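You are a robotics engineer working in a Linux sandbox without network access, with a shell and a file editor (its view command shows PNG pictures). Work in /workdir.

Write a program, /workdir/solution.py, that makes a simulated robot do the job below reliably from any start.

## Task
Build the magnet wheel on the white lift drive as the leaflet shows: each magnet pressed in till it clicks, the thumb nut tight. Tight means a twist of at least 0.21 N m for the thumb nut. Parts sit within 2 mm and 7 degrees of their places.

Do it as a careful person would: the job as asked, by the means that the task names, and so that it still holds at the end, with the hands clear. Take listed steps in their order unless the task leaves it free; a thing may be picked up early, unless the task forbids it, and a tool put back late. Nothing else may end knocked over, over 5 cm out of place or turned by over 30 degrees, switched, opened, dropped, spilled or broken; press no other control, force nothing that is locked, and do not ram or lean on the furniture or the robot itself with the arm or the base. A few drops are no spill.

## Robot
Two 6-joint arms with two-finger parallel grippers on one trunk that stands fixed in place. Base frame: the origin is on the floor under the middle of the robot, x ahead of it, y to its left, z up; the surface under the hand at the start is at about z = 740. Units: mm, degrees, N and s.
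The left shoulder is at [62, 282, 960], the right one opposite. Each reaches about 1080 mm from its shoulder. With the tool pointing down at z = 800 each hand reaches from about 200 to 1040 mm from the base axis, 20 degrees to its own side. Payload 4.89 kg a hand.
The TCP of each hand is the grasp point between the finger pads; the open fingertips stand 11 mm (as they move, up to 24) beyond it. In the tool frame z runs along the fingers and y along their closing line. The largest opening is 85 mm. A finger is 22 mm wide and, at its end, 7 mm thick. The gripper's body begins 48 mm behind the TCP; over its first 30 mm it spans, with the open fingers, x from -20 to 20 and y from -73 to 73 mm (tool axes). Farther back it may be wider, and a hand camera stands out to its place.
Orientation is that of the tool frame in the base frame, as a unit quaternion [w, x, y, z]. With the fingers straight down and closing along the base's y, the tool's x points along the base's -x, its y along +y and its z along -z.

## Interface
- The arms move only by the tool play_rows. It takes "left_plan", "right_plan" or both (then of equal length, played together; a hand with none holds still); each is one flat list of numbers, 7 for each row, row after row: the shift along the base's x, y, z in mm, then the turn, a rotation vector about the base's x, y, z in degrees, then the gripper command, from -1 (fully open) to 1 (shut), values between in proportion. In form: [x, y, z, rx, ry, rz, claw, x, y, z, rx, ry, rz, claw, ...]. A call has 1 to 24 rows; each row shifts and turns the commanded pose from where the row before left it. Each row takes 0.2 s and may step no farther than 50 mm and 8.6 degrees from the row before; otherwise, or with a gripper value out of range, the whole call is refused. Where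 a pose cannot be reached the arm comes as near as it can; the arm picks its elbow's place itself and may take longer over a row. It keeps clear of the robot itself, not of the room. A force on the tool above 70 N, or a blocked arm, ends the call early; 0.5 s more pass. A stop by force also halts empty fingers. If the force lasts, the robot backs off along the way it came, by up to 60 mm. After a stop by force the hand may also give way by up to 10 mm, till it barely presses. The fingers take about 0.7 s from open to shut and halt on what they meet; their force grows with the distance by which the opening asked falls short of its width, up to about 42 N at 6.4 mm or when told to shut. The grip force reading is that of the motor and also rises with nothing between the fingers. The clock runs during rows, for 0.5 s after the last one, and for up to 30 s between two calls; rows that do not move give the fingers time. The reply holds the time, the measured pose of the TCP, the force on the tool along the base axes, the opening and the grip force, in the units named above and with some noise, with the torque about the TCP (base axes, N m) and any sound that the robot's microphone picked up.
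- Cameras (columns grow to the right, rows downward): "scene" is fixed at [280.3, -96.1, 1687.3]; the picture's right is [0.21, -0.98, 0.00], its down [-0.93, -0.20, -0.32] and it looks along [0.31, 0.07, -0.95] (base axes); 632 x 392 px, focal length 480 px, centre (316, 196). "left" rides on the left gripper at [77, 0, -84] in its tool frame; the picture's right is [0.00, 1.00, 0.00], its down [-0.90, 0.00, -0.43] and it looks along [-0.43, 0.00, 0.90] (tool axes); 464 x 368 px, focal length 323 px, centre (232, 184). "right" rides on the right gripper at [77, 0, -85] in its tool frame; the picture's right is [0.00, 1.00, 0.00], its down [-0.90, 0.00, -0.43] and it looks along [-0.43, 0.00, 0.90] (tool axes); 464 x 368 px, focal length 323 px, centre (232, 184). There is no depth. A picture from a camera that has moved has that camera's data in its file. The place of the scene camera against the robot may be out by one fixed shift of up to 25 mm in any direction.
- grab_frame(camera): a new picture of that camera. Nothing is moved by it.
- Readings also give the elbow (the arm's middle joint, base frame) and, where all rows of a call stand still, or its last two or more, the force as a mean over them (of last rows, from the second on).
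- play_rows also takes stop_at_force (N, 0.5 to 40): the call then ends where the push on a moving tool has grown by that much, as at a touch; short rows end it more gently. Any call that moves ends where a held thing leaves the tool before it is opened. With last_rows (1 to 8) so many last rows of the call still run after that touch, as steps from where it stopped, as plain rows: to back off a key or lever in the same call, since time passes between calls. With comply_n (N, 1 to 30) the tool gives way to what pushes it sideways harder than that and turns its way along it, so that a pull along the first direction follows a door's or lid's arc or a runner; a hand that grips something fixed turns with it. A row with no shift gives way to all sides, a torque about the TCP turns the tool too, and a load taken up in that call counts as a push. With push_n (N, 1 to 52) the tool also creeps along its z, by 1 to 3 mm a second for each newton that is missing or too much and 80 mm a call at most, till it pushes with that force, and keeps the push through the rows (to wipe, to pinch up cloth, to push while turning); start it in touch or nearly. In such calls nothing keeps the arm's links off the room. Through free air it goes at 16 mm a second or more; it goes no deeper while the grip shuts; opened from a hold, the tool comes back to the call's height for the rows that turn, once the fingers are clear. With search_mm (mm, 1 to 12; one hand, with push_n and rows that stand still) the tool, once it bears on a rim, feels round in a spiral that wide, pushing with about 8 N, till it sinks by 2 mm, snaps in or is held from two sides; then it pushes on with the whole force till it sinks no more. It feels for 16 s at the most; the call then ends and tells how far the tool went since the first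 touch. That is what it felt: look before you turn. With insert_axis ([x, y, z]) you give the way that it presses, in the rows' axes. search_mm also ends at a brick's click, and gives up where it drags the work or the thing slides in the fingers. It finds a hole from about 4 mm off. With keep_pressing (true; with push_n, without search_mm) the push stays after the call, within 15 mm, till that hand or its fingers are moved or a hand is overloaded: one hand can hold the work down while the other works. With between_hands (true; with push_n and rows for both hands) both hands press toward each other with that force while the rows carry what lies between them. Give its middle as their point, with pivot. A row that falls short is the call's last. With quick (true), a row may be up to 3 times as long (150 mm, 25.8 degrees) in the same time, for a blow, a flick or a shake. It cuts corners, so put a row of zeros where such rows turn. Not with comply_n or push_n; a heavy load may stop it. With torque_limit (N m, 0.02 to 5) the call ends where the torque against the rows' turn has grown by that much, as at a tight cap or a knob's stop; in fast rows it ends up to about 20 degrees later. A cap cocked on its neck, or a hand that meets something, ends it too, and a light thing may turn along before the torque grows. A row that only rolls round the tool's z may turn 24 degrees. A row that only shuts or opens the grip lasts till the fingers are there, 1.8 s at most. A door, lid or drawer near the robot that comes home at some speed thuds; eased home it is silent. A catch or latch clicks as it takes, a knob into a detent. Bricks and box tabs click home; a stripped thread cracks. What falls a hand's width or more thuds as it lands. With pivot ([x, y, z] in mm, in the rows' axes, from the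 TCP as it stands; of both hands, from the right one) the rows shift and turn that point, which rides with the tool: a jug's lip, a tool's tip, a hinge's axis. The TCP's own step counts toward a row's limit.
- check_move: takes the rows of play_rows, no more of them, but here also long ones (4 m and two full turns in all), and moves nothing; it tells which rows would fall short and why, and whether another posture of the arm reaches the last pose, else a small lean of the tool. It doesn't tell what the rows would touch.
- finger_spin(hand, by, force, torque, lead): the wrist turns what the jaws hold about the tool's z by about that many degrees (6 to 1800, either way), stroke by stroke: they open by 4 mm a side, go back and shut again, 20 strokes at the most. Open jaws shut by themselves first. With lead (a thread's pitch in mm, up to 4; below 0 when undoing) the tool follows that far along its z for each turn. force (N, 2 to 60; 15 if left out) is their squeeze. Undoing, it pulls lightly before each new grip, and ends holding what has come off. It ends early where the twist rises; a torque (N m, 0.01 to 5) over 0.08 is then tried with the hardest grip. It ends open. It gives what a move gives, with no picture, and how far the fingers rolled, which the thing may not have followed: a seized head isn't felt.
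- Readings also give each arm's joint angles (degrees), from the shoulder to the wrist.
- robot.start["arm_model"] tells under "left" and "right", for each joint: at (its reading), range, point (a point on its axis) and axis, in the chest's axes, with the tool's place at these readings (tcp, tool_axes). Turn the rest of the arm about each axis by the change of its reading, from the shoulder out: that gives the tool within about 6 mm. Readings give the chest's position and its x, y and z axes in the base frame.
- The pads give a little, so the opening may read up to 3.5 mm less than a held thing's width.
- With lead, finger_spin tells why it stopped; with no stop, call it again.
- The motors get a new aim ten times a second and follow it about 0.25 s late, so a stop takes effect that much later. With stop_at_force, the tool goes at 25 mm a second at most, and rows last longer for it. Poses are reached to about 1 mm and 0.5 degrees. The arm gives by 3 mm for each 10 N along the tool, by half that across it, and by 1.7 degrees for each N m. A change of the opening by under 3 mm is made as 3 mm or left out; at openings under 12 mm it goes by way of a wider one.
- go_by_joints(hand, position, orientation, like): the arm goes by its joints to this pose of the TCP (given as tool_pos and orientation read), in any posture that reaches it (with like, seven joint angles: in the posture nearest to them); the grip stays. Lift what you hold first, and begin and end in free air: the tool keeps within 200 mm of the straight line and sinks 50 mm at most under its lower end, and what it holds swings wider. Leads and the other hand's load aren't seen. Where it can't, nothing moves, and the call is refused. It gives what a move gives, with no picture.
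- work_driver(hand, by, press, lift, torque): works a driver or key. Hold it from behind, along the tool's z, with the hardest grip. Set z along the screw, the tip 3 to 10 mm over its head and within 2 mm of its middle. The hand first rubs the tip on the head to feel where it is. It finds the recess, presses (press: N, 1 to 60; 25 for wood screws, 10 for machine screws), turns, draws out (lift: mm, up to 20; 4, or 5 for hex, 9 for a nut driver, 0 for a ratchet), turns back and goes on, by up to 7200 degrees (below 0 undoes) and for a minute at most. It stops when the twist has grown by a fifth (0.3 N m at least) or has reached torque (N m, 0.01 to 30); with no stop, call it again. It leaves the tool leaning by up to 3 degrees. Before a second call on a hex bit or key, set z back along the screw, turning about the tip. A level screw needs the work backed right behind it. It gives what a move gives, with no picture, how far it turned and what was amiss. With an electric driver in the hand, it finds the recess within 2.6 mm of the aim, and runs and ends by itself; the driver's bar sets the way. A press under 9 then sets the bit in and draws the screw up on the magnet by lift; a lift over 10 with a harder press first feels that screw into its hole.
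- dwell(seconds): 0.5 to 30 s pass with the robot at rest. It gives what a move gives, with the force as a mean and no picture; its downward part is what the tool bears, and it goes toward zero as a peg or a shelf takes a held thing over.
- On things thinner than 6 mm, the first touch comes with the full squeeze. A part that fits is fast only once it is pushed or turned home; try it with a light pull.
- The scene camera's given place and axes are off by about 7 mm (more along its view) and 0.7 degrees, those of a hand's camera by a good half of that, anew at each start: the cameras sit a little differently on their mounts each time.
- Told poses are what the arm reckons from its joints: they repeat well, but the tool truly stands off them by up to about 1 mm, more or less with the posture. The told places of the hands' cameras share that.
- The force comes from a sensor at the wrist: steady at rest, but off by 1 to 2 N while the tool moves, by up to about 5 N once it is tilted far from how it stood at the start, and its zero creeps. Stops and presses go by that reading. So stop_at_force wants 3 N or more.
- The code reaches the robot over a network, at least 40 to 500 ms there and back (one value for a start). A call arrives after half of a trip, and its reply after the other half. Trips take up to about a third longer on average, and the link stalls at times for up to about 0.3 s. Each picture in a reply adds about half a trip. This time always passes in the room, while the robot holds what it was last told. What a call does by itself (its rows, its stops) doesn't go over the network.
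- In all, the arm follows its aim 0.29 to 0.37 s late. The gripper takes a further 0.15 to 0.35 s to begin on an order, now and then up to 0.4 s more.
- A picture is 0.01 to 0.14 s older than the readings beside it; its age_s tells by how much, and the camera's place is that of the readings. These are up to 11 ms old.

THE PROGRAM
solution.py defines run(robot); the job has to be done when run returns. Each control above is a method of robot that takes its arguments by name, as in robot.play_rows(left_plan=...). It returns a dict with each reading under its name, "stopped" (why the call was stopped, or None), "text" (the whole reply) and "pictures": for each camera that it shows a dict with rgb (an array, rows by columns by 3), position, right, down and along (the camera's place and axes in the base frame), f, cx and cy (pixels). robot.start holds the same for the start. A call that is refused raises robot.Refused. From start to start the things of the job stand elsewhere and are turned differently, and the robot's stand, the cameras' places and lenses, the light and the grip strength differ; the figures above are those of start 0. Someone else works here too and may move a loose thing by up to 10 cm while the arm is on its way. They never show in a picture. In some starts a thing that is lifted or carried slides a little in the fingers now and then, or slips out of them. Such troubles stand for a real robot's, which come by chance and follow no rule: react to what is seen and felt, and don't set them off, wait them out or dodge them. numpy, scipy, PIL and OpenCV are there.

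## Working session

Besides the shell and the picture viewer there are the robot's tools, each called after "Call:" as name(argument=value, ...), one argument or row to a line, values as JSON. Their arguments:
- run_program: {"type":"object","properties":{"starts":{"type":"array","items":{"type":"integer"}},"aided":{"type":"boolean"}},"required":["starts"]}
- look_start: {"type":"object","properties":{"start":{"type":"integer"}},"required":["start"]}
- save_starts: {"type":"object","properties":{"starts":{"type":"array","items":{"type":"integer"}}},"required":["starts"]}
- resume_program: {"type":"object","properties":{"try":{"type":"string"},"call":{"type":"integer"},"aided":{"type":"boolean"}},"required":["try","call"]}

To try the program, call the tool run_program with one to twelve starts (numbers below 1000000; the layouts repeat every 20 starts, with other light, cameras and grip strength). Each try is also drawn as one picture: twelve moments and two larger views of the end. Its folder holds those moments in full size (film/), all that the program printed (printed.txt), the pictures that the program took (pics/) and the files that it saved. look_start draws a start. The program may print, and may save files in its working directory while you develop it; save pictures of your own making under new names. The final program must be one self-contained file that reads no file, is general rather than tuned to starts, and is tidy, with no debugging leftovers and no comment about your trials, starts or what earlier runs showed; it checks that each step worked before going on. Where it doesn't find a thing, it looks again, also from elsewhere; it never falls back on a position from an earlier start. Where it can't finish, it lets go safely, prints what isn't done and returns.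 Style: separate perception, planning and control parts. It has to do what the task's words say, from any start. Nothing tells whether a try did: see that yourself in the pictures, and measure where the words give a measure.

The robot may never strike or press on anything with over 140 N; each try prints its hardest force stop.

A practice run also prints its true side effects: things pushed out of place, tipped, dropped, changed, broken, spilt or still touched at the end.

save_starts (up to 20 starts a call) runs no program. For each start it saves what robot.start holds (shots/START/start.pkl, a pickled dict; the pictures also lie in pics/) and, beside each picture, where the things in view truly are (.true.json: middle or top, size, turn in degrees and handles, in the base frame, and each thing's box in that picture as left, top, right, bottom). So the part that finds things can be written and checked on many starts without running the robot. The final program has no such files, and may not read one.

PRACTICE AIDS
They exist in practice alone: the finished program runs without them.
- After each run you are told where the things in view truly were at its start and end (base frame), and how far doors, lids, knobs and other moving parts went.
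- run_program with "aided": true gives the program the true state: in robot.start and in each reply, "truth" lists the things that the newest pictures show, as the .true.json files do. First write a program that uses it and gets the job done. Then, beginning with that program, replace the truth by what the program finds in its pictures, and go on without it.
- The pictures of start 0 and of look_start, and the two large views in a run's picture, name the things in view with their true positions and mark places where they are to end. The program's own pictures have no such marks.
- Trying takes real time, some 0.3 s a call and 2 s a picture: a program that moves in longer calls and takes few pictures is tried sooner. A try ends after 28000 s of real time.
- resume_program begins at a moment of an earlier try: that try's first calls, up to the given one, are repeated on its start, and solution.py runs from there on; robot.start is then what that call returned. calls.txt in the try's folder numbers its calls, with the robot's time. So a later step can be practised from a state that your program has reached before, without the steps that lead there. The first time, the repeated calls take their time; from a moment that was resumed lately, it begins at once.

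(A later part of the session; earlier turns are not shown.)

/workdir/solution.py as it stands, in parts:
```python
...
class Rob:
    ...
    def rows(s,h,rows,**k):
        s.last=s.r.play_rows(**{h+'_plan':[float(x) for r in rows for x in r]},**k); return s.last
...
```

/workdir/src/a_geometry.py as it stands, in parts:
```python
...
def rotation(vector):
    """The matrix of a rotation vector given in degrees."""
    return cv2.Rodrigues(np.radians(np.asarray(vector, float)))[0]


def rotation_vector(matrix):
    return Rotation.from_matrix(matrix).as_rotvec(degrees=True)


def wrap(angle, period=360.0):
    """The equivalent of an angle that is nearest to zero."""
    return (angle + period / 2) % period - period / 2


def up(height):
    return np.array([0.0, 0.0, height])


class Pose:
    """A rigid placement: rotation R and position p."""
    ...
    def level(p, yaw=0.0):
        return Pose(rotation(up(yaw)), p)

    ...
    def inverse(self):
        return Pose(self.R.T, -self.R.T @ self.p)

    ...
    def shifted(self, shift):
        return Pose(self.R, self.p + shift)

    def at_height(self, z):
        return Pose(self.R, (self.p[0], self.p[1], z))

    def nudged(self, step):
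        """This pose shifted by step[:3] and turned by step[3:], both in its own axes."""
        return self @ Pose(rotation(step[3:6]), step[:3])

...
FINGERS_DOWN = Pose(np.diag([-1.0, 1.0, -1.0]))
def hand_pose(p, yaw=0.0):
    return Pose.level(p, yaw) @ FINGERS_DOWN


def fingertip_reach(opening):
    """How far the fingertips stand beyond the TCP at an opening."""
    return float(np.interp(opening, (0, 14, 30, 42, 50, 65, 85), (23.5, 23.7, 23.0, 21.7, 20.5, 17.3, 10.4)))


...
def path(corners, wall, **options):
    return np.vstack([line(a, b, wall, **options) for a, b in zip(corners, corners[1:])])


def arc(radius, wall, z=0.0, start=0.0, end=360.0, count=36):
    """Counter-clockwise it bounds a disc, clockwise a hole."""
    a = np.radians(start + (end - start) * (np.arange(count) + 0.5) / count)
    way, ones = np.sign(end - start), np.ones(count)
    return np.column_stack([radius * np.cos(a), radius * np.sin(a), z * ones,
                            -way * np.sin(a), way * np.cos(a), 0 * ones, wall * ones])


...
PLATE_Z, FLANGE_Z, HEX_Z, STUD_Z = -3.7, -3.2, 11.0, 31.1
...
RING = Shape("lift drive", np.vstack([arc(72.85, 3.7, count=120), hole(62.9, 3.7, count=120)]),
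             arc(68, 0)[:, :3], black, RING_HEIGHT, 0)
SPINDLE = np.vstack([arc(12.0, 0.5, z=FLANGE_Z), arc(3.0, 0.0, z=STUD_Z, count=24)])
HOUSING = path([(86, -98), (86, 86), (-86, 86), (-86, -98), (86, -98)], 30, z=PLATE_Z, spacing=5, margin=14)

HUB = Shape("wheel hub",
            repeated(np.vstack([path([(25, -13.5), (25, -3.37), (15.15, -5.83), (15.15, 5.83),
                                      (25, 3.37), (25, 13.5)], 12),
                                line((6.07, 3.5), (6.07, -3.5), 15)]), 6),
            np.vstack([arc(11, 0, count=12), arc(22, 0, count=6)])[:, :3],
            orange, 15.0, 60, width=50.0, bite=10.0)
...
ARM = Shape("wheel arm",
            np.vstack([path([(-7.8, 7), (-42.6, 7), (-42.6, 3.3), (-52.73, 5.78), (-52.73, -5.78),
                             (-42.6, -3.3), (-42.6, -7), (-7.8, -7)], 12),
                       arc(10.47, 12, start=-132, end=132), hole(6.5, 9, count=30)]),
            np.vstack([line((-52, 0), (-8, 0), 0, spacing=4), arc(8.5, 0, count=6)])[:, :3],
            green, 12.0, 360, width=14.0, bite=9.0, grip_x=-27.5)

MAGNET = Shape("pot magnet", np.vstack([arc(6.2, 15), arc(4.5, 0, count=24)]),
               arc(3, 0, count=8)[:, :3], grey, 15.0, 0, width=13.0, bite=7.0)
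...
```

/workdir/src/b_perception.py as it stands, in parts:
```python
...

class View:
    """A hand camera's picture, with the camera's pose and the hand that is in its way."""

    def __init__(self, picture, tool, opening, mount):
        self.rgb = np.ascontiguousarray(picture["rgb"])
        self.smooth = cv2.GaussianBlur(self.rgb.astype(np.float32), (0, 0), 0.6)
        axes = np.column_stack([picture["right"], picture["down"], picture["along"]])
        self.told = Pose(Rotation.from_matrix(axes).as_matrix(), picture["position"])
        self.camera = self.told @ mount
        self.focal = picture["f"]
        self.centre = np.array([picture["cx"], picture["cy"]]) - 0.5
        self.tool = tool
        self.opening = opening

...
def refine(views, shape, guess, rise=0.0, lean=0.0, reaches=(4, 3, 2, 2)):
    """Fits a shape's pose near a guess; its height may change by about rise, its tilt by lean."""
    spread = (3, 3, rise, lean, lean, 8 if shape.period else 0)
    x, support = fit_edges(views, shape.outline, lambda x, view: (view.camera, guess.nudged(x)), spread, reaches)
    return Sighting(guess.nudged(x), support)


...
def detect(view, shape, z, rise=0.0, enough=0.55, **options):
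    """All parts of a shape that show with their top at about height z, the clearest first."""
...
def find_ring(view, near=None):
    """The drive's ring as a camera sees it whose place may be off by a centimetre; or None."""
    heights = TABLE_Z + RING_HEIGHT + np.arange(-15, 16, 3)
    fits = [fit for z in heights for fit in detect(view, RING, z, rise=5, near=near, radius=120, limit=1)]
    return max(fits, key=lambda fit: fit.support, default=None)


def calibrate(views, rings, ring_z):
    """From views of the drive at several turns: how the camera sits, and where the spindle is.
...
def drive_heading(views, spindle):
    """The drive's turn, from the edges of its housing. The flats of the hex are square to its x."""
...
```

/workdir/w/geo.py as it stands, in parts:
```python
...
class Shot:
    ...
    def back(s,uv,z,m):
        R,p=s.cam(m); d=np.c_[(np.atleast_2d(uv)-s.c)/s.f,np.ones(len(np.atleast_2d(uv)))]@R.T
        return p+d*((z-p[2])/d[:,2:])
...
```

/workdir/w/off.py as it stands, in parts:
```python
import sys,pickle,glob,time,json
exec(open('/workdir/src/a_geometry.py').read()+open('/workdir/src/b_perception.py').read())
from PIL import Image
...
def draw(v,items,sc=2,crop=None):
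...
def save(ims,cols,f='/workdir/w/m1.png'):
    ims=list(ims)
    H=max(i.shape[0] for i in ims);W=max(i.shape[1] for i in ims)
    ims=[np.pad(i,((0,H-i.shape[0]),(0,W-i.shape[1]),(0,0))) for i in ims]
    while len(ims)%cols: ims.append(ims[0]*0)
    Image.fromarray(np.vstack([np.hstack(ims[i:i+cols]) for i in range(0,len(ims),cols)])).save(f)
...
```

View /workdir/w/m1.png

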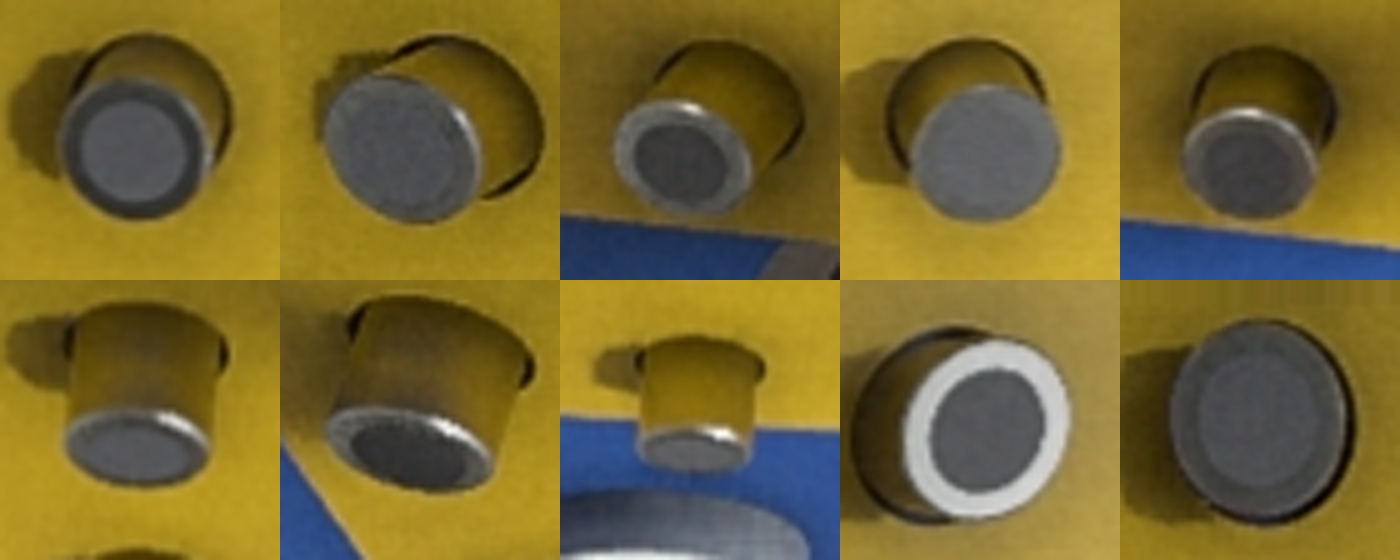

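```bash
cd /workdir/src; python3 - <<'E'
s=open('a_geometry.py').read()
s=s.replace("path([(86, -98), (86, 86), (-86, 86), (-86, -98), (86, -98)], 30, z=PLATE_Z, spacing=5, margin=14)","path([(85.5, -97.5), (85.5, 85.5), (-85.5, 85.5), (-85.5, -97.5), (85.5, -97.5)], 30,\n               z=PLATE_Z, spacing=5, margin=14)")
s=s.replace("np.vstack([arc(6.2, 15), arc(4.5, 0, count=24)])","np.vstack([arc(6.45, 14.5, z=-0.5, count=48), arc(4.5, 0, count=20)])")
open('a_geometry.py','w').write(s)
E
cat > c_control.py <<'E'
# ======================================================================================
# Control
# ======================================================================================

class Hand:
    """One arm with its gripper and camera. Rows are steps, so it keeps count of the pose asked for."""

    ROW_MM, ROW_DEGREES, ROWS = 40.0, 8.2, 24
    WRIST_RANGE = 170.0

    def __init__(self, robot, side):
        self.robot, self.side = robot, side
        self.reading = robot.start
        self.aim = self.pose
        self.claw = -1.0
        self.mount = Pose()         # the camera's true place against its told one
        self.sounds = ""
        model = robot.start["arm_model"][side]
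        self.base = np.array(model["point"][0][:2])
        sideways = np.array(model["axis"][1][:2])
        self.side_offset = float((np.array(model["tcp"][:2]) - self.base) @ sideways)

    @property
    def pose(self):
        w, x, y, z = self.reading[self.side + "_orientation"]
        return Pose(Rotation.from_quat((x, y, z, w)).as_matrix(), self.reading[self.side + "_tool_pos"])

    @property
    def opening(self):
        return self.reading[self.side + "_gripper_width"]

    @property
    def force(self):
        return np.array(self.reading[self.side + "_wrist_force"])

    def heading(self, pose):
        """Where the arm points when the hand is at a pose."""
        dx, dy = pose.p[:2] - self.base
        return math.degrees(math.atan2(dy, dx) - math.asin(self.side_offset / math.hypot(dx, dy)))

    def wrist(self, pose):
        """How far the wrist is turned from the middle of its range at a pose."""
        return wrap(pose.yaw - self.heading(pose))

    def can_turn_to(self, pose):
        return abs(self.wrist(pose)) < self.WRIST_RANGE

    def look(self):
        self.reading = self.robot.grab_frame(camera=self.side)
        return View(self.reading["pictures"][self.side], self.pose, self.opening, self.mount)

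    def play(self, steps, **options):
        """Plays steps (shift and turn) with the grip as it is set. Tells whether all of them ran."""
        for first in range(0, len(steps), self.ROWS):
            chunk = steps[first:first + self.ROWS]
            plan = [float(value) for step in chunk for value in (*step, self.claw)]
            self.reading = self.robot.play_rows(**{self.side + "_plan": plan}, **options)
            for step in chunk:
                self.aim = Pose(rotation(step[3:]) @ self.aim.R, self.aim.p + step[:3])
            self.take_stock()
            if self.reading["stopped"]:
                self.aim = self.aim.at_height(self.pose.p[2])
                return False
        return True

    def take_stock(self):
        """Keeps the count of the asked pose true to the pose that is read."""
        pose = self.pose
        shift, turn = pose.p - self.aim.p, rotation_vector(pose.R @ self.aim.R.T)
        shift *= np.where(np.abs(shift) > 1.5, 1.0, 0.25)
        turn *= np.where(np.abs(turn) > 1.0, 1.0, 0.25)
        self.aim = Pose(rotation(turn) @ self.aim.R, self.aim.p + shift)

    def steps_to(self, start, end, row_mm):
        """Steps along the straight line, with the wrist going round the way that its range allows."""
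        swing = self.wrist(end) - self.wrist(start) + self.heading(end) - self.heading(start)
        rest = rotation_vector(rotation(up(-swing)) @ end.R @ start.R.T)
        count = max(1, math.ceil(np.linalg.norm(end.p - start.p) / row_mm),
                    math.ceil((abs(swing) + np.linalg.norm(rest)) / self.ROW_DEGREES))
        turns = [rotation(up(swing * k / count)) @ rotation(rest * k / count) for k in range(count + 1)]
        return [np.array([*(end.p - start.p) / count, *rotation_vector(b @ a.T)]) for a, b in zip(turns, turns[1:])]

    def go(self, *poses, row_mm=ROW_MM, rest=0, **options):
        """Goes through poses, then stands still for some rows. Tells whether it got there unstopped."""
        steps = []
        for start, end in zip((self.aim, *poses), poses):
            steps += self.steps_to(start, end, row_mm)
        return self.play(steps + [np.zeros(6)] * rest, **options)

    def travel(self, end, height, rest=1):
        """Goes to a pose by way of a height."""
        here = self.aim
        height = max(height, min(here.p[2], end.p[2]))
        over = (here.at_height(max(height, here.p[2])), end.at_height(max(height, end.p[2])))
        poses = over[0 if here.p[2] < height - 2 else 1:2 if end.p[2] < height - 2 else 1]
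        return self.go(*poses, end, rest=rest)

    def lower(self, z, force, row_mm=2.0):
        """Goes straight down to a height or till it is pushed back. Tells whether it touched."""
        return not self.go(self.aim.at_height(z), row_mm=row_mm, stop_at_force=force)

    def set_opening(self, width):
        self.claw = float(np.clip(1 - 2 * width / 85, -1, 1))
        self.play([np.zeros(6)] * 2)

    def push(self, force, rows=5, **options):
        """Pushes along the fingers with a force; gives the reply's words."""
        self.play([np.zeros(6)] * rows, push_n=force, **options)
        return self.reading["text"]


E
cat > dev.py <<'E'


# ---------------------------------------------------------------- dev harness
import pickle as _pickle
np.set_printoptions(precision=2, suppress=True, linewidth=220)
def ps(p): return f'({p.p[0]:.2f},{p.p[1]:.2f},{p.p[2]:.2f}|{p.yaw:.2f} t{p.tilt:.1f})'
class _Spy:
    def __init__(s, robot):
        s._r = robot; s.start = robot.start; s.Refused = robot.Refused; s.n = 0; s.truth = robot.start.get('truth')
        s._log = open('log.txt', 'w')
    def __getattr__(s, name):
        f = getattr(s._r, name)
        def call(**k):
            rep = f(**k); s.n += 1
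            if rep.get('truth'): s.truth = rep['truth']
            h = k.get('hand') or k.get('camera') or ('left' if 'left_plan' in k else 'right')
            if h == 'scene' or name == 'check_move': return rep
            o = {a: b for a, b in k.items() if not a.endswith('_plan') and a not in ('hand', 'camera')}
            n = len(k.get(h + '_plan', ())) // 7
            w, x, y, z = rep[h + '_orientation']; R = Rotation.from_quat((x, y, z, w)).as_matrix()
            extra = [t for t in rep['text'].split('\n') if not t.startswith(('left_', 'right_', 'chest', 'time_s', 'left joints', 'right joints', 'pictures', 'truth'))]
            print(f"#{s.n} {rep['time_s']} {name[:4]} {h[0]} n{n} {o or ''} {rep[h+'_tool_pos']} y{Pose(R).yaw:.1f} t{Pose(R).tilt:.1f} F{rep[h+'_wrist_force']} M{rep[h+'_moment']} w{rep[h+'_gripper_width']} g{rep[h+'_gripper_force']} {' | '.join(extra).replace('the force on the tool changed by as much as was asked; the commanded pose now lies on the row' + chr(39) + 's line, as far along as the tool got', 'TOUCH')}", file=s._log, flush=True)
            return rep
        return call
_look = Hand.look
def _spy_look(self):
    v = _look(self)
    _pickle.dump((self.reading['pictures'][self.side], v.tool.R, v.tool.p, v.opening, self.mount.R, self.mount.p, self.reading.get('truth')), open(f'v{self.robot.n:04d}.pkl', 'wb'))
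    return v
Hand.look = _spy_look
_SPY = []
def note(*a):
    print(*a, file=_SPY[0]._log, flush=True)
_run = run
def run(robot):
    _SPY.append(_Spy(robot))
    _run(_SPY[0])
E
cat > x1.py <<'E'
CAMERA=np.array([77,0,-84.]); ALONG=np.array([-0.43,0,0.903])
def look_pose(target,dist,yaw):
    p=hand_pose(target,yaw); return p.shifted(-p.R@(ALONG*dist+CAMERA))
def calib(h,rough):
    h.set_opening(0)
    h.travel(look_pose(rough,200,0),900); v=h.look(); r=find_ring(v,rough); c=r.pose.at_height(773.7)
    h.go(hand_pose(c.p+[-38,0,23.5+5]).at_height(860),hand_pose(c.p+[-38,0,23.5+5])); h.lower(785,4,1)
    z=h.pose.p[2]-23.5-PLATE_Z; note('ringz',z)
    c=c.at_height(z); h.go(h.aim.at_height(860)); h.set_opening(85)
    V=[]
    for yaw,d,off in ((0,200,(0,45,0)),(100,150,(0,0,0)),(0,140,(0,-25,0)),(-100,150,(0,0,0)),(-50,210,(-40,0,0))):
        h.go(look_pose(c.p+off,d,yaw),rest=2); V.append(h.look())
    rings=[find_ring(v,c.p).pose for v in V]
    h.mount,s=calibrate(V,rings,z)
    for v in V: v.camera=v.told@h.mount
    d=drive_heading(V,s.pose); note('mount',h.mount.p,rotation_vector(h.mount.R),s.support,ps(d.pose),d.support)
    return d.pose
def pick(h,sh,rough,turn):
    h.set_opening(sh.width+14)
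    def gp(p,dz): return (Pose.level(p.p,p.yaw+turn if sh.period else 0).shifted(p.R@[sh.grip_x,0,0])@FINGERS_DOWN).shifted(up(fingertip_reach(sh.width)-sh.bite+dz))
    h.travel(gp(rough,35),860); v=h.look()
    f=detect(v,sh,rough.p[2],rise=0.5,near=rough.p,radius=12,yaws=rough.yaw+np.arange(-15,16,5))[0]; note('found',ps(f.pose),f.support)
    h.go(gp(f.pose,14)); h.go(gp(f.pose,0),row_mm=4,stop_at_force=6)
    h.set_opening(0); g=h.pose.inverse()@f.pose
    h.go(h.aim.shifted(up(25)),rest=1)
    return held(h,h.look(),sh,g)
def held(h,v,sh,g):
    f=refine([v],sh,v.tool@g,0.5,1); g2=v.tool.inverse()@f.pose; note('held',ps(FINGERS_DOWN@g2),f.support,'was',ps(FINGERS_DOWN@g))
    return g2
def trial(h,sh,g,home,entry,offs,force=8):
    for o in offs:
        t=home.nudged(np.array([o[0],o[1],0,0,0,o[2]],float))@g.inverse()
        h.go(t.shifted(up(entry+6))); h.go(t.shifted(up(entry+2)),rest=1)
        e=home.inverse()@h.pose@g
        touched=h.lower(t.p[2]-2,force,1); e2=home.inverse()@h.pose@g
        note('TRIAL',o,'before',ps(e),'after',ps(e2),touched,h.force)
        h.go(h.aim.at_height(t.p[2]+entry+6),row_mm=3,rest=1)
        g=held(h,h.look(),sh,g)
    return g
def run(robot):
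    L,R=Hand(robot,'left'),Hand(robot,'right')
    dl=calib(L,np.array([576,21,774.])); L.travel(hand_pose((550,350,950)),900)
    dr=calib(R,np.array([576,21,774.]))
    g=pick(R,HUB,Pose.level((664,-174,759),7+30),-30)
    home=Pose.level(dr.p+up(FLANGE_Z+15),dr.yaw-60)
    R.travel((home@g.inverse()).shifted(up(45)),860); v=R.look(); g=held(R,v,HUB,g); note('ring',ps(refine([v],RING,dr).pose))
    g=trial(R,HUB,g,home,15,[(0,0,0),(1,0,0),(0,-1,0),(-2,0,0),(0,0,3),(0,0,-6)])
    t=home@g.inverse(); R.go(t.shifted(up(18))); R.lower(t.p[2]-2,8,1); note('end',ps(home.inverse()@R.pose@g))
    R.set_opening(62); R.go(R.aim.shifted(up(45)),rest=1); v=R.look(); f=refine([v],HUB,home,1,1); note('hub',ps(home.inverse()@f.pose),f.support)
    R.travel(hand_pose((550,-350,950)),900)
    g=pick(L,ARM,Pose.level((602.5,228,756),95),0)
    hub=Pose.level(dl.p+up(FLANGE_Z+15),dl.yaw)
    home=hub@Pose(p=(68,0,0))
    L.travel((home@g.inverse()).shifted(up(36)),860); v=L.look(); g=held(L,v,ARM,g); f=refine([v],HUB,hub,0.5); note('hub',ps(hub.inverse()@f.pose),f.support,'ring',ps(hub.inverse()@refine([v],RING,dl).pose))
    home=f.pose@Pose(p=(68,0,0))
    g=trial(L,ARM,g,home,12,[(0,0,0),(1,0,0),(-1,0,0),(0,1,0),(0,-1,0),(0,2,0),(2,0,0),(0,0,0)])
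    t=home@g.inverse(); L.go(t.shifted(up(15))); L.lower(t.p[2]-2,8,1); note('end',ps(home.inverse()@L.pose@g))
    L.set_opening(24); L.go(L.aim.shifted(up(40)),rest=1); v=L.look(); f=refine([v],ARM,home,1,1); note('arm',ps(home.inverse()@f.pose),f.support)
    L.travel(hand_pose((550,350,950)),900)
E
cat >> ../w/off.py <<'E'
def view(run,n):
    d=glob.glob(f'/workdir/runs/{run:03d}_*')[0]
    p,R,t,o,mR,mp,truth=pickle.load(open(f'{d}/v{n:04d}.pkl','rb')); v=View(p,Pose(R,t),o,Pose(mR,mp)); v.truth=truth; v.n=n; return v
def nums(run): return sorted(int(f[-8:-4]) for f in glob.glob(f'/workdir/runs/{run:03d}_*/v*.pkl'))
def lab(v,im=None):
    im=(v.rgb if im is None else im).copy(); cv2.putText(im,str(v.n),(3,16),0,0.55,(255,0,255),2); return im
E
cat a_geometry.py b_perception.py c_control.py x1.py dev.py > ../solution.py
```

```text
(no output)
```

Call:
run_program(
  starts=[0],
  aided=true,
)

```text
start 0: the program crashed; ended at 5 s after 3 calls; force stops 0; side effects: none; picture: runs/007_start0/film.png
truly, at the start (base frame, mm): lift drive middle [576.0, 21.0, 772.0], turned 98.0 degrees; wheel hub middle [664.0, -174.0, 751.0], turned -83.0 degrees; wheel arm middle [543.0, 312.0, 750.0], turned -86.0 degrees; wheel arm middle [543.0, 208.0, 750.0], turned 84.0 degrees; wheel arm middle [605.0, 312.0, 750.0], turned -96.0 degrees; wheel arm middle [605.0, 208.0, 750.0], turned 95.0 degrees; wheel arm middle [667.0, 312.0, 750.0], turned -82.0 degrees; wheel arm middle [667.0, 208.0, 750.0], turned 88.0 degrees; clamp disc middle [655.0, -250.0, 749.0], turned -97.0 degrees; pot magnet middle [548.0, -180.0, 751.0], turned 83.0 degrees; pot magnet middle [542.0, -230.0, 751.0], turned 83.0 degrees; pot magnet middle [536.0, -279.0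, 751.0], turned 83.0 degrees; pot magnet middle [594.0, -186.0, 751.0], turned 83.0 degrees; pot magnet middle [588.0, -235.0, 751.0], turned 83.0 degrees; pot magnet middle [582.0, -285.0, 751.0], turned 83.0 degrees; thumb nut middle [646.0, -317.0, 751.0], turned 83.0 degrees
truly, at the end (base frame, mm): lift drive middle [576.0, 21.0, 772.0], turned 98.0 degrees; wheel hub middle [664.0, -174.0, 751.0], turned -83.0 degrees; wheel arm middle [543.0, 312.0, 750.0], turned -86.0 degrees; wheel arm middle [543.0, 208.0, 750.0], turned 84.0 degrees; wheel arm middle [605.0, 312.0, 750.0], turned -96.0 degrees; wheel arm middle [605.0, 208.0, 750.0], turned 95.0 degrees; wheel arm middle [667.0, 208.0, 750.0], turned 88.0 degrees; clamp disc middle [655.0, -250.0, 749.0], turned -97.0 degrees; pot magnet middle [548.0, -180.0, 751.0], turned 83.0 degrees; pot magnet middle [542.0, -230.0, 751.0], turned 83.0 degrees; pot magnet middle [536.0, -279.0, 751.0], turned 83.0 degrees; pot magnet middle [594.0, -186.0, 751.0], turned 83.0 degrees; pot magnet middle [588.0, -235.0, 751.0], turned 83.0 degrees; pot magnet middle [582.0, -285.0, 751.0], turned 83.0 degrees; thumb nut middle [646.0, -317.0, 751.0], turned 83.0 degrees; magnet tray middle [606.0, -238.0, 744.0], turned -97.0 degrees
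Traceback (most recent call last):
  File "solution.py", line 651, in run
    _run(_SPY[0])
    ~~~~^^^^^^^^^
  File "solution.py", line 597, in run
    dl=calib(L,np.array([576,21,774.])); L.travel(hand_pose((550,350,950)),900)
  File "solution.py", line 561, in calib
    h.travel(look_pose(rough,200,0),900); v=h.look(); r=find_ring(v,rough); c=r.pose.at_height(773.7)
                                            ~~~~~~^^
  File "solution.py", line 641, in _spy_look
    v = _look(self)
  File "solution.py", line 493, in look
    self.reading = self.robot.grab_frame(camera=self.side)
                   ~~~~~~~~~~~~~~~~~~~~~^^^^^^^^^^^^^^^^^^
  File "solution.py", line 634, in call
    w, x, y, z = rep[h + '_orientation']; R = Rotation.from_quat((x, y, z, w)).as_matrix()
                 ~~~^^^^^^^^^^^^^^^^^^^^
KeyError: 'left_orientation'
```

```bash
cd /workdir; grep -v '^#' runs/007_start0/log.txt
```

```text
(no output)
```

```bash
cd /workdir/src; python3 - <<'E'
s=open('b_perception.py').read()
s=s.replace('''        axes = np.column_stack([picture["right"], picture["down"], picture["along"]])
        self.told = Pose(Rotation.from_matrix(axes).as_matrix(), picture["position"])
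''','''        self.told = told_pose(picture)
''').replace('''class View:''','''def told_pose(picture):
    axes = np.column_stack([picture["right"], picture["down"], picture["along"]])
    return Pose(Rotation.from_matrix(axes).as_matrix(), picture["position"])


class View:''')
open('b_perception.py','w').write(s)
s=open('c_control.py').read()
s=s.replace('''        self.reading = self.robot.grab_frame(camera=self.side)
        return View(self.reading["pictures"][self.side], self.pose, self.opening, self.mount)
''','''        picture = self.robot.grab_frame(camera=self.side)["pictures"][self.side]
        return View(picture, told_pose(picture) @ self.tool_in_camera, self.opening, self.mount)
''').replace('''        self.sounds = ""
''','''        self.tool_in_camera = told_pose(robot.start["pictures"][side]).inverse() @ self.pose
''')
open('c_control.py','w').write(s)
s=open('dev.py').read()
s=s.replace("if h == 'scene' or name == 'check_move': return rep","""s.rep = rep
            if name == 'grab_frame': print(f'#{s.n} grab {h}', file=s._log, flush=True)
            if name in ('grab_frame', 'check_move'): return rep""")
s=s.replace("self.reading['pictures'][self.side]","self.robot.rep['pictures'][self.side]").replace("self.reading.get('truth')","self.robot.rep.get('truth')")
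open('dev.py','w').write(s)
E
cat a_geometry.py b_perception.py c_control.py x1.py dev.py > ../solution.py
```

```text
(no output)
```

Call:
run_program(
  starts=[0],
  aided=true,
)

```text
start 0: the program ran to its end; ended at 239 s after 137 calls; force stops 0; side effects: none; picture: runs/008_start0/film.png
truly, at the start (base frame, mm): lift drive middle [576.0, 21.0, 772.0], turned 98.0 degrees; wheel hub middle [664.0, -174.0, 751.0], turned -83.0 degrees; wheel arm middle [543.0, 312.0, 750.0], turned -86.0 degrees; wheel arm middle [543.0, 208.0, 750.0], turned 84.0 degrees; wheel arm middle [605.0, 312.0, 750.0], turned -96.0 degrees; wheel arm middle [605.0, 208.0, 750.0], turned 95.0 degrees; wheel arm middle [667.0, 312.0, 750.0], turned -82.0 degrees; wheel arm middle [667.0, 208.0, 750.0], turned 88.0 degrees; clamp disc middle [655.0, -250.0, 749.0], turned -97.0 degrees; pot magnet middle [548.0, -180.0, 751.0], turned 83.0 degrees; pot magnet middle [542.0, -230.0, 751.0], turned 83.0 degrees; pot magnet middle [536.0, -279.0, 751.0], turned 83.0 degrees; pot magnet middle [594.0, -186.0, 751.0], turned 83.0 degrees; pot magnet middle [588.0, -235.0, 751.0], turned 83.0 degrees; pot magnet middle [582.0, -285.0, 751.0], turned 83.0 degrees; thumb nut middle [646.0, -317.0, 751.0], turned 83.0 degrees
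truly, at the end (base frame, mm): lift drive middle [576.0, 21.0, 772.0], turned 98.0 degrees; wheel hub middle [570.0, 20.0, 778.0], turned -81.0 degrees; wheel arm middle [543.0, 312.0, 750.0], turned -86.0 degrees; wheel arm middle [543.0, 208.0, 750.0], turned 84.0 degrees; wheel arm middle [605.0, 312.0, 750.0], turned -96.0 degrees; wheel arm middle [563.0, 67.0, 787.0], turned 98.0 degrees; wheel arm middle [667.0, 312.0, 750.0], turned -82.0 degrees; wheel arm middle [667.0, 208.0, 750.0], turned 88.0 degrees; clamp disc middle [655.0, -250.0, 749.0], turned -97.0 degrees; pot magnet middle [548.0, -180.0, 751.0], turned 83.0 degrees; pot magnet middle [542.0, -230.0, 751.0], turned 83.0 degrees; pot magnet middle [536.0, -279.0, 751.0], turned 83.0 degrees; pot magnet middle [594.0, -186.0, 751.0], turned 83.0 degrees; pot magnet middle [588.0, -235.0, 751.0], turned 83.0 degrees; pot magnet middle [582.0, -285.0, 751.0], turned 83.0 degrees; thumb nut middle [646.0, -317.0, 751.0], turned 83.0 degrees
```

```bash
cd /workdir; grep -v '^#' runs/008_start0/log.txt
```

```text
ringz 773.3000000000001
mount [ 1.81  0.79 -8.82] [ 0.16 -0.02 -0.47] 0.9552529182879378 (569.54,19.42,773.30|97.31 t0.0) 0.6956521739130435
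ringz 773.7
mount [ 0.9   1.36 -5.23] [ 0.55  0.25 -0.15] 0.9400785854616895 (570.04,18.93,773.70|97.39 t0.0) 0.7371007371007371
found (663.62,-175.97,758.53|36.67 t0.0) 1.0
held (-0.08,-0.54,-10.46|30.01 t0.3) 0.9775280898876404 was (-0.28,0.09,-10.47|30.14 t0.1)
held (-0.10,-0.54,-10.42|29.99 t0.3) 0.949438202247191 was (-0.08,-0.54,-10.46|30.01 t0.3)
ring (570.16,18.91,773.70|97.39 t0.0)
TRIAL (0, 0, 0) before (0.23,-0.54,16.38|0.06 t0.2) after (0.11,-0.33,0.38|0.06 t0.1) False [-1.1 -0.3  4.7]
held (-0.13,-0.52,-10.38|30.03 t0.3) 0.9438202247191011 was (-0.10,-0.54,-10.42|29.99 t0.3)
TRIAL (1, 0, 0) before (1.32,0.15,17.02|0.09 t0.1) after (0.52,-0.25,0.02|0.09 t0.1) False [-2.4 -1.3  6.8]
held (-0.10,-0.53,-10.42|30.02 t0.3) 0.9325842696629213 was (-0.13,-0.52,-10.38|30.03 t0.3)
TRIAL (0, -1, 0) before (-0.65,-0.87,16.78|0.09 t0.1) after (0.28,-0.44,0.18|0.09 t0.1) False [-1.2 -0.1  4.6]
held (-0.04,-0.54,-10.50|30.03 t0.4) 0.9325842696629213 was (-0.10,-0.53,-10.42|30.02 t0.3)
TRIAL (-2, 0, 0) before (-1.96,-0.22,16.80|0.09 t0.2) after (-1.92,0.00,13.30|0.09 t0.2) True [0.2 0.5 0.3]
held (-0.05,-0.51,-10.49|30.07 t0.3) 0.9382022471910112 was (-0.04,-0.54,-10.50|30.03 t0.4)
TRIAL (0, 0, 3) before (0.14,0.06,16.82|2.66 t0.4) after (0.44,-0.42,0.22|2.66 t0.3) False [-1.1 -0.1  4.8]
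held (-0.08,-0.52,-10.45|30.03 t0.4) 0.9382022471910112 was (-0.05,-0.51,-10.49|30.07 t0.3)
TRIAL (0, 0, -6) before (-0.44,-0.01,17.75|-5.87 t0.0) after (0.10,0.21,11.95|-5.87 t0.0) True [-0.3  0.6  0.9]
held (-0.12,-0.51,-10.41|30.04 t0.3) 0.9719101123595506 was (-0.08,-0.52,-10.45|30.03 t0.4)
end (0.06,0.12,0.10|0.11 t0.1)
hub (0.05,-0.18,-0.52|0.13 t0.4) 0.9752475247524752
found (602.67,228.19,755.17|94.92 t0.0) 0.9763779527559056
held (28.66,-0.89,-14.60|-0.52 t0.2) 0.9 was (27.78,-1.09,-14.57|-0.02 t0.1)
held (28.84,-0.86,-14.74|-0.39 t0.3) 0.9428571428571428 was (28.66,-0.89,-14.60|-0.52 t0.2)
hub (0.30,-0.04,-0.26|0.25 t0.0) 0.963855421686747 ring (-0.01,-0.02,-11.80|0.00 t0.0)
TRIAL (0, 0, 0) before (0.61,-0.65,14.19|0.07 t0.1) after (0.34,-0.13,0.01|0.07 t0.4) False [0.4 0.1 2.5]
held (28.91,-0.81,-14.85|-0.32 t0.3) 0.9855072463768116 was (28.84,-0.86,-14.74|-0.39 t0.3)
TRIAL (1, 0, 0) before (0.60,0.20,15.33|0.14 t0.2) after (0.48,-0.33,-0.35|0.22 t0.4) False [ 0.  -0.3  5.8]
held (28.98,-0.80,-14.93|-0.28 t0.4) 0.9855072463768116 was (28.91,-0.81,-14.85|-0.32 t0.3)
TRIAL (-1, 0, 0) before (-0.81,-0.27,13.61|-0.31 t0.3) after (-1.17,-0.37,11.02|-0.31 t0.4) True [ 0.4 -0.1  1.4]
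held (29.02,-0.77,-14.96|-0.22 t0.4) 0.9855072463768116 was (28.98,-0.80,-14.93|-0.28 t0.4)
TRIAL (0, 1, 0) before (0.41,1.29,14.08|0.33 t0.2) after (0.14,0.72,11.28|0.33 t0.2) True [1.  0.3 1.7]
held (29.10,-0.77,-15.03|-0.26 t0.5) 0.9710144927536232 was (29.02,-0.77,-14.96|-0.22 t0.4)
TRIAL (0, -1, 0) before (-0.54,-1.01,14.32|-0.28 t0.4) after (-0.43,-1.51,10.98|-0.28 t0.4) True [ 0.3 -0.2  2.1]
held (29.12,-0.78,-15.06|-0.24 t0.6) 1.0 was (29.10,-0.77,-15.03|-0.26 t0.5)
TRIAL (0, 2, 0) before (-0.26,2.27,14.38|0.22 t0.4) after (0.07,2.03,11.10|0.22 t0.3) True [0.1 0.4 1.7]
held (29.14,-0.77,-15.06|-0.22 t0.7) 0.9855072463768116 was (29.12,-0.78,-15.06|-0.24 t0.6)
TRIAL (2, 0, 0) before (2.13,-0.12,13.45|-0.41 t0.3) after (2.03,-0.83,9.85|-0.25 t0.3) True [ 1.6 -0.1  2.1]
held (29.17,-0.76,-15.12|-0.19 t0.6) 1.0 was (29.14,-0.77,-15.06|-0.22 t0.7)
TRIAL (0, 0, 0) before (0.14,-0.06,14.54|0.27 t0.2) after (0.44,-0.10,11.04|0.27 t0.2) True [ 0.3 -0.3  1.4]
held (29.18,-0.77,-15.12|-0.24 t0.6) 1.0 was (29.17,-0.76,-15.12|-0.19 t0.6)
end (0.18,-0.41,10.95|0.06 t0.1)
arm (-0.85,1.23,1.17|0.55 t0.7) 0.5873015873015873
```

```bash
cd /workdir/w; grep -n -B6 -A3 'held (28.66' ../runs/008_start0/log.txt | cut -c1-200; cat > t3.py <<'E'
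from off import *
N=nums(8); print(N)
hub=Pose.level((569.54,19.42,773.3+11.8),97.31)
ims=[]
for n in N[-10:]:
    v=view(8,n); f=refine([v],HUB,hub,0.5); r=refine([v],RING,hub.shifted(up(-11.8)),0.5); print(n,ps(hub.inverse()@f.pose),round(f.support,2),ps(hub.inverse()@r.pose),ps(v.tool))
g=FINGERS_DOWN@Pose.level((28.9,-.8,-14.8),-.3)
for n in (N[-10],N[-2]):
    v=view(8,n); ims.append(draw(v,[(HUB.outline,refine([v],HUB,hub,0.5).pose),(ARM.outline,refine([v],ARM,v.tool@g,.5,1).pose)],3,(82,60,382,330)))
v=view(8,N[14]); ims.append(draw(v,[(HUB.outline,refine([v],HUB,v.tool@FINGERS_DOWN@Pose.level((-.1,-.5,-10.4),30),.5,1).pose)],2))
v=view(8,N[-1]); ims.append(draw(v,[],2))
save(ims,2)
E
python3 t3.py
```

```text
107-found (602.67,228.19,755.17|94.92 t0.0) 0.9763779527559056
108-#85 169.6 play l n1  [604.4, 200.0, 784.0] y94.9 t0.2 F[0.6, 0.2, 1.0] M[-0.02, 0.1, 0.01] w27.6 g0.1 
109-#86 171.1 play l n4 {'stop_at_force': 6} [604.0, 200.4, 769.7] y94.9 t0.2 F[0.4, 0.0, 1.2] M[0.01, 0.08, 0.03] w27.6 g0.1 
110-#87 172.8 play l n2  [604.0, 200.4, 769.7] y94.9 t0.1 F[0.7, 0.1, 1.5] M[0.0, 0.11, 0.02] w13.9 g41.5 
111-#88 173.8 play l n2  [604.4, 200.4, 794.8] y94.9 t0.2 F[0.7, -0.2, 0.6] M[0.03, 0.1, 0.0] w13.9 g41.7 
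112-#89 grab left
113:held (28.66,-0.89,-14.60|-0.52 t0.2) 0.9 was (27.78,-1.09,-14.57|-0.02 t0.1)
114-#90 176.3 play l n8  [563.1, 58.8, 835.6] y97.5 t0.3 F[0.7, -0.2, 0.4] M[0.01, 0.13, 0.02] w13.9 g41.5 
115-#91 grab left
116-held (28.84,-0.86,-14.74|-0.39 t0.3) 0.9428571428571428 was (28.66,-0.89,-14.60|-0.52 t0.2)
[3, 9, 11, 13, 15, 17, 21, 27, 29, 31, 33, 35, 38, 43, 45, 50, 55, 60, 65, 70, 75, 80, 84, 89, 91, 96, 101, 106, 111, 116, 121, 126, 131, 136]
91 (0.31,-0.04,-0.27|0.27 t0.0) 0.96 (-0.02,-0.01,-11.71|0.00 t0.0) (562.21,58.87,835.59|97.62 t0.4)
96 (0.38,-0.03,-0.19|3.29 t0.0) 0.95 (0.02,0.12,-11.69|0.00 t0.0) (562.41,58.98,816.01|98.13 t0.3)
101 (0.29,-0.10,-0.05|2.62 t0.0) 0.94 (-0.05,0.03,-11.62|0.00 t0.0) (562.65,59.18,817.10|98.10 t0.3)
106 (0.41,-0.21,-0.22|2.63 t0.0) 0.9 (0.13,0.00,-11.77|0.00 t0.0) (562.94,57.84,817.98|97.68 t1.0)
111 (0.26,0.02,-0.14|2.18 t0.0) 0.96 (0.02,0.16,-11.75|0.00 t0.0) (561.31,58.41,817.81|98.18 t0.4)
116 (0.33,-0.19,-0.21|2.15 t0.0) 0.92 (0.04,0.01,-11.67|0.00 t0.0) (563.64,58.33,817.55|98.09 t0.8)
121 (0.09,-0.13,-0.37|1.77 t0.0) 0.96 (-0.16,0.05,-11.96|0.00 t0.0) (560.91,57.93,817.53|98.04 t0.9)
126 (0.35,-0.15,-0.25|3.04 t0.0) 0.92 (-0.06,0.03,-11.90|0.00 t0.0) (562.47,60.59,817.64|97.53 t1.1)
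131 (0.38,-0.12,-0.21|2.70 t0.0) 0.94 (0.11,0.02,-11.79|0.00 t0.0) (563.02,58.73,817.73|98.05 t0.6)
136 (0.12,0.11,-0.28|2.09 t0.0) 0.95 (-0.04,0.23,-11.70|0.00 t0.0) (562.43,58.39,850.97|97.95 t0.7)
```

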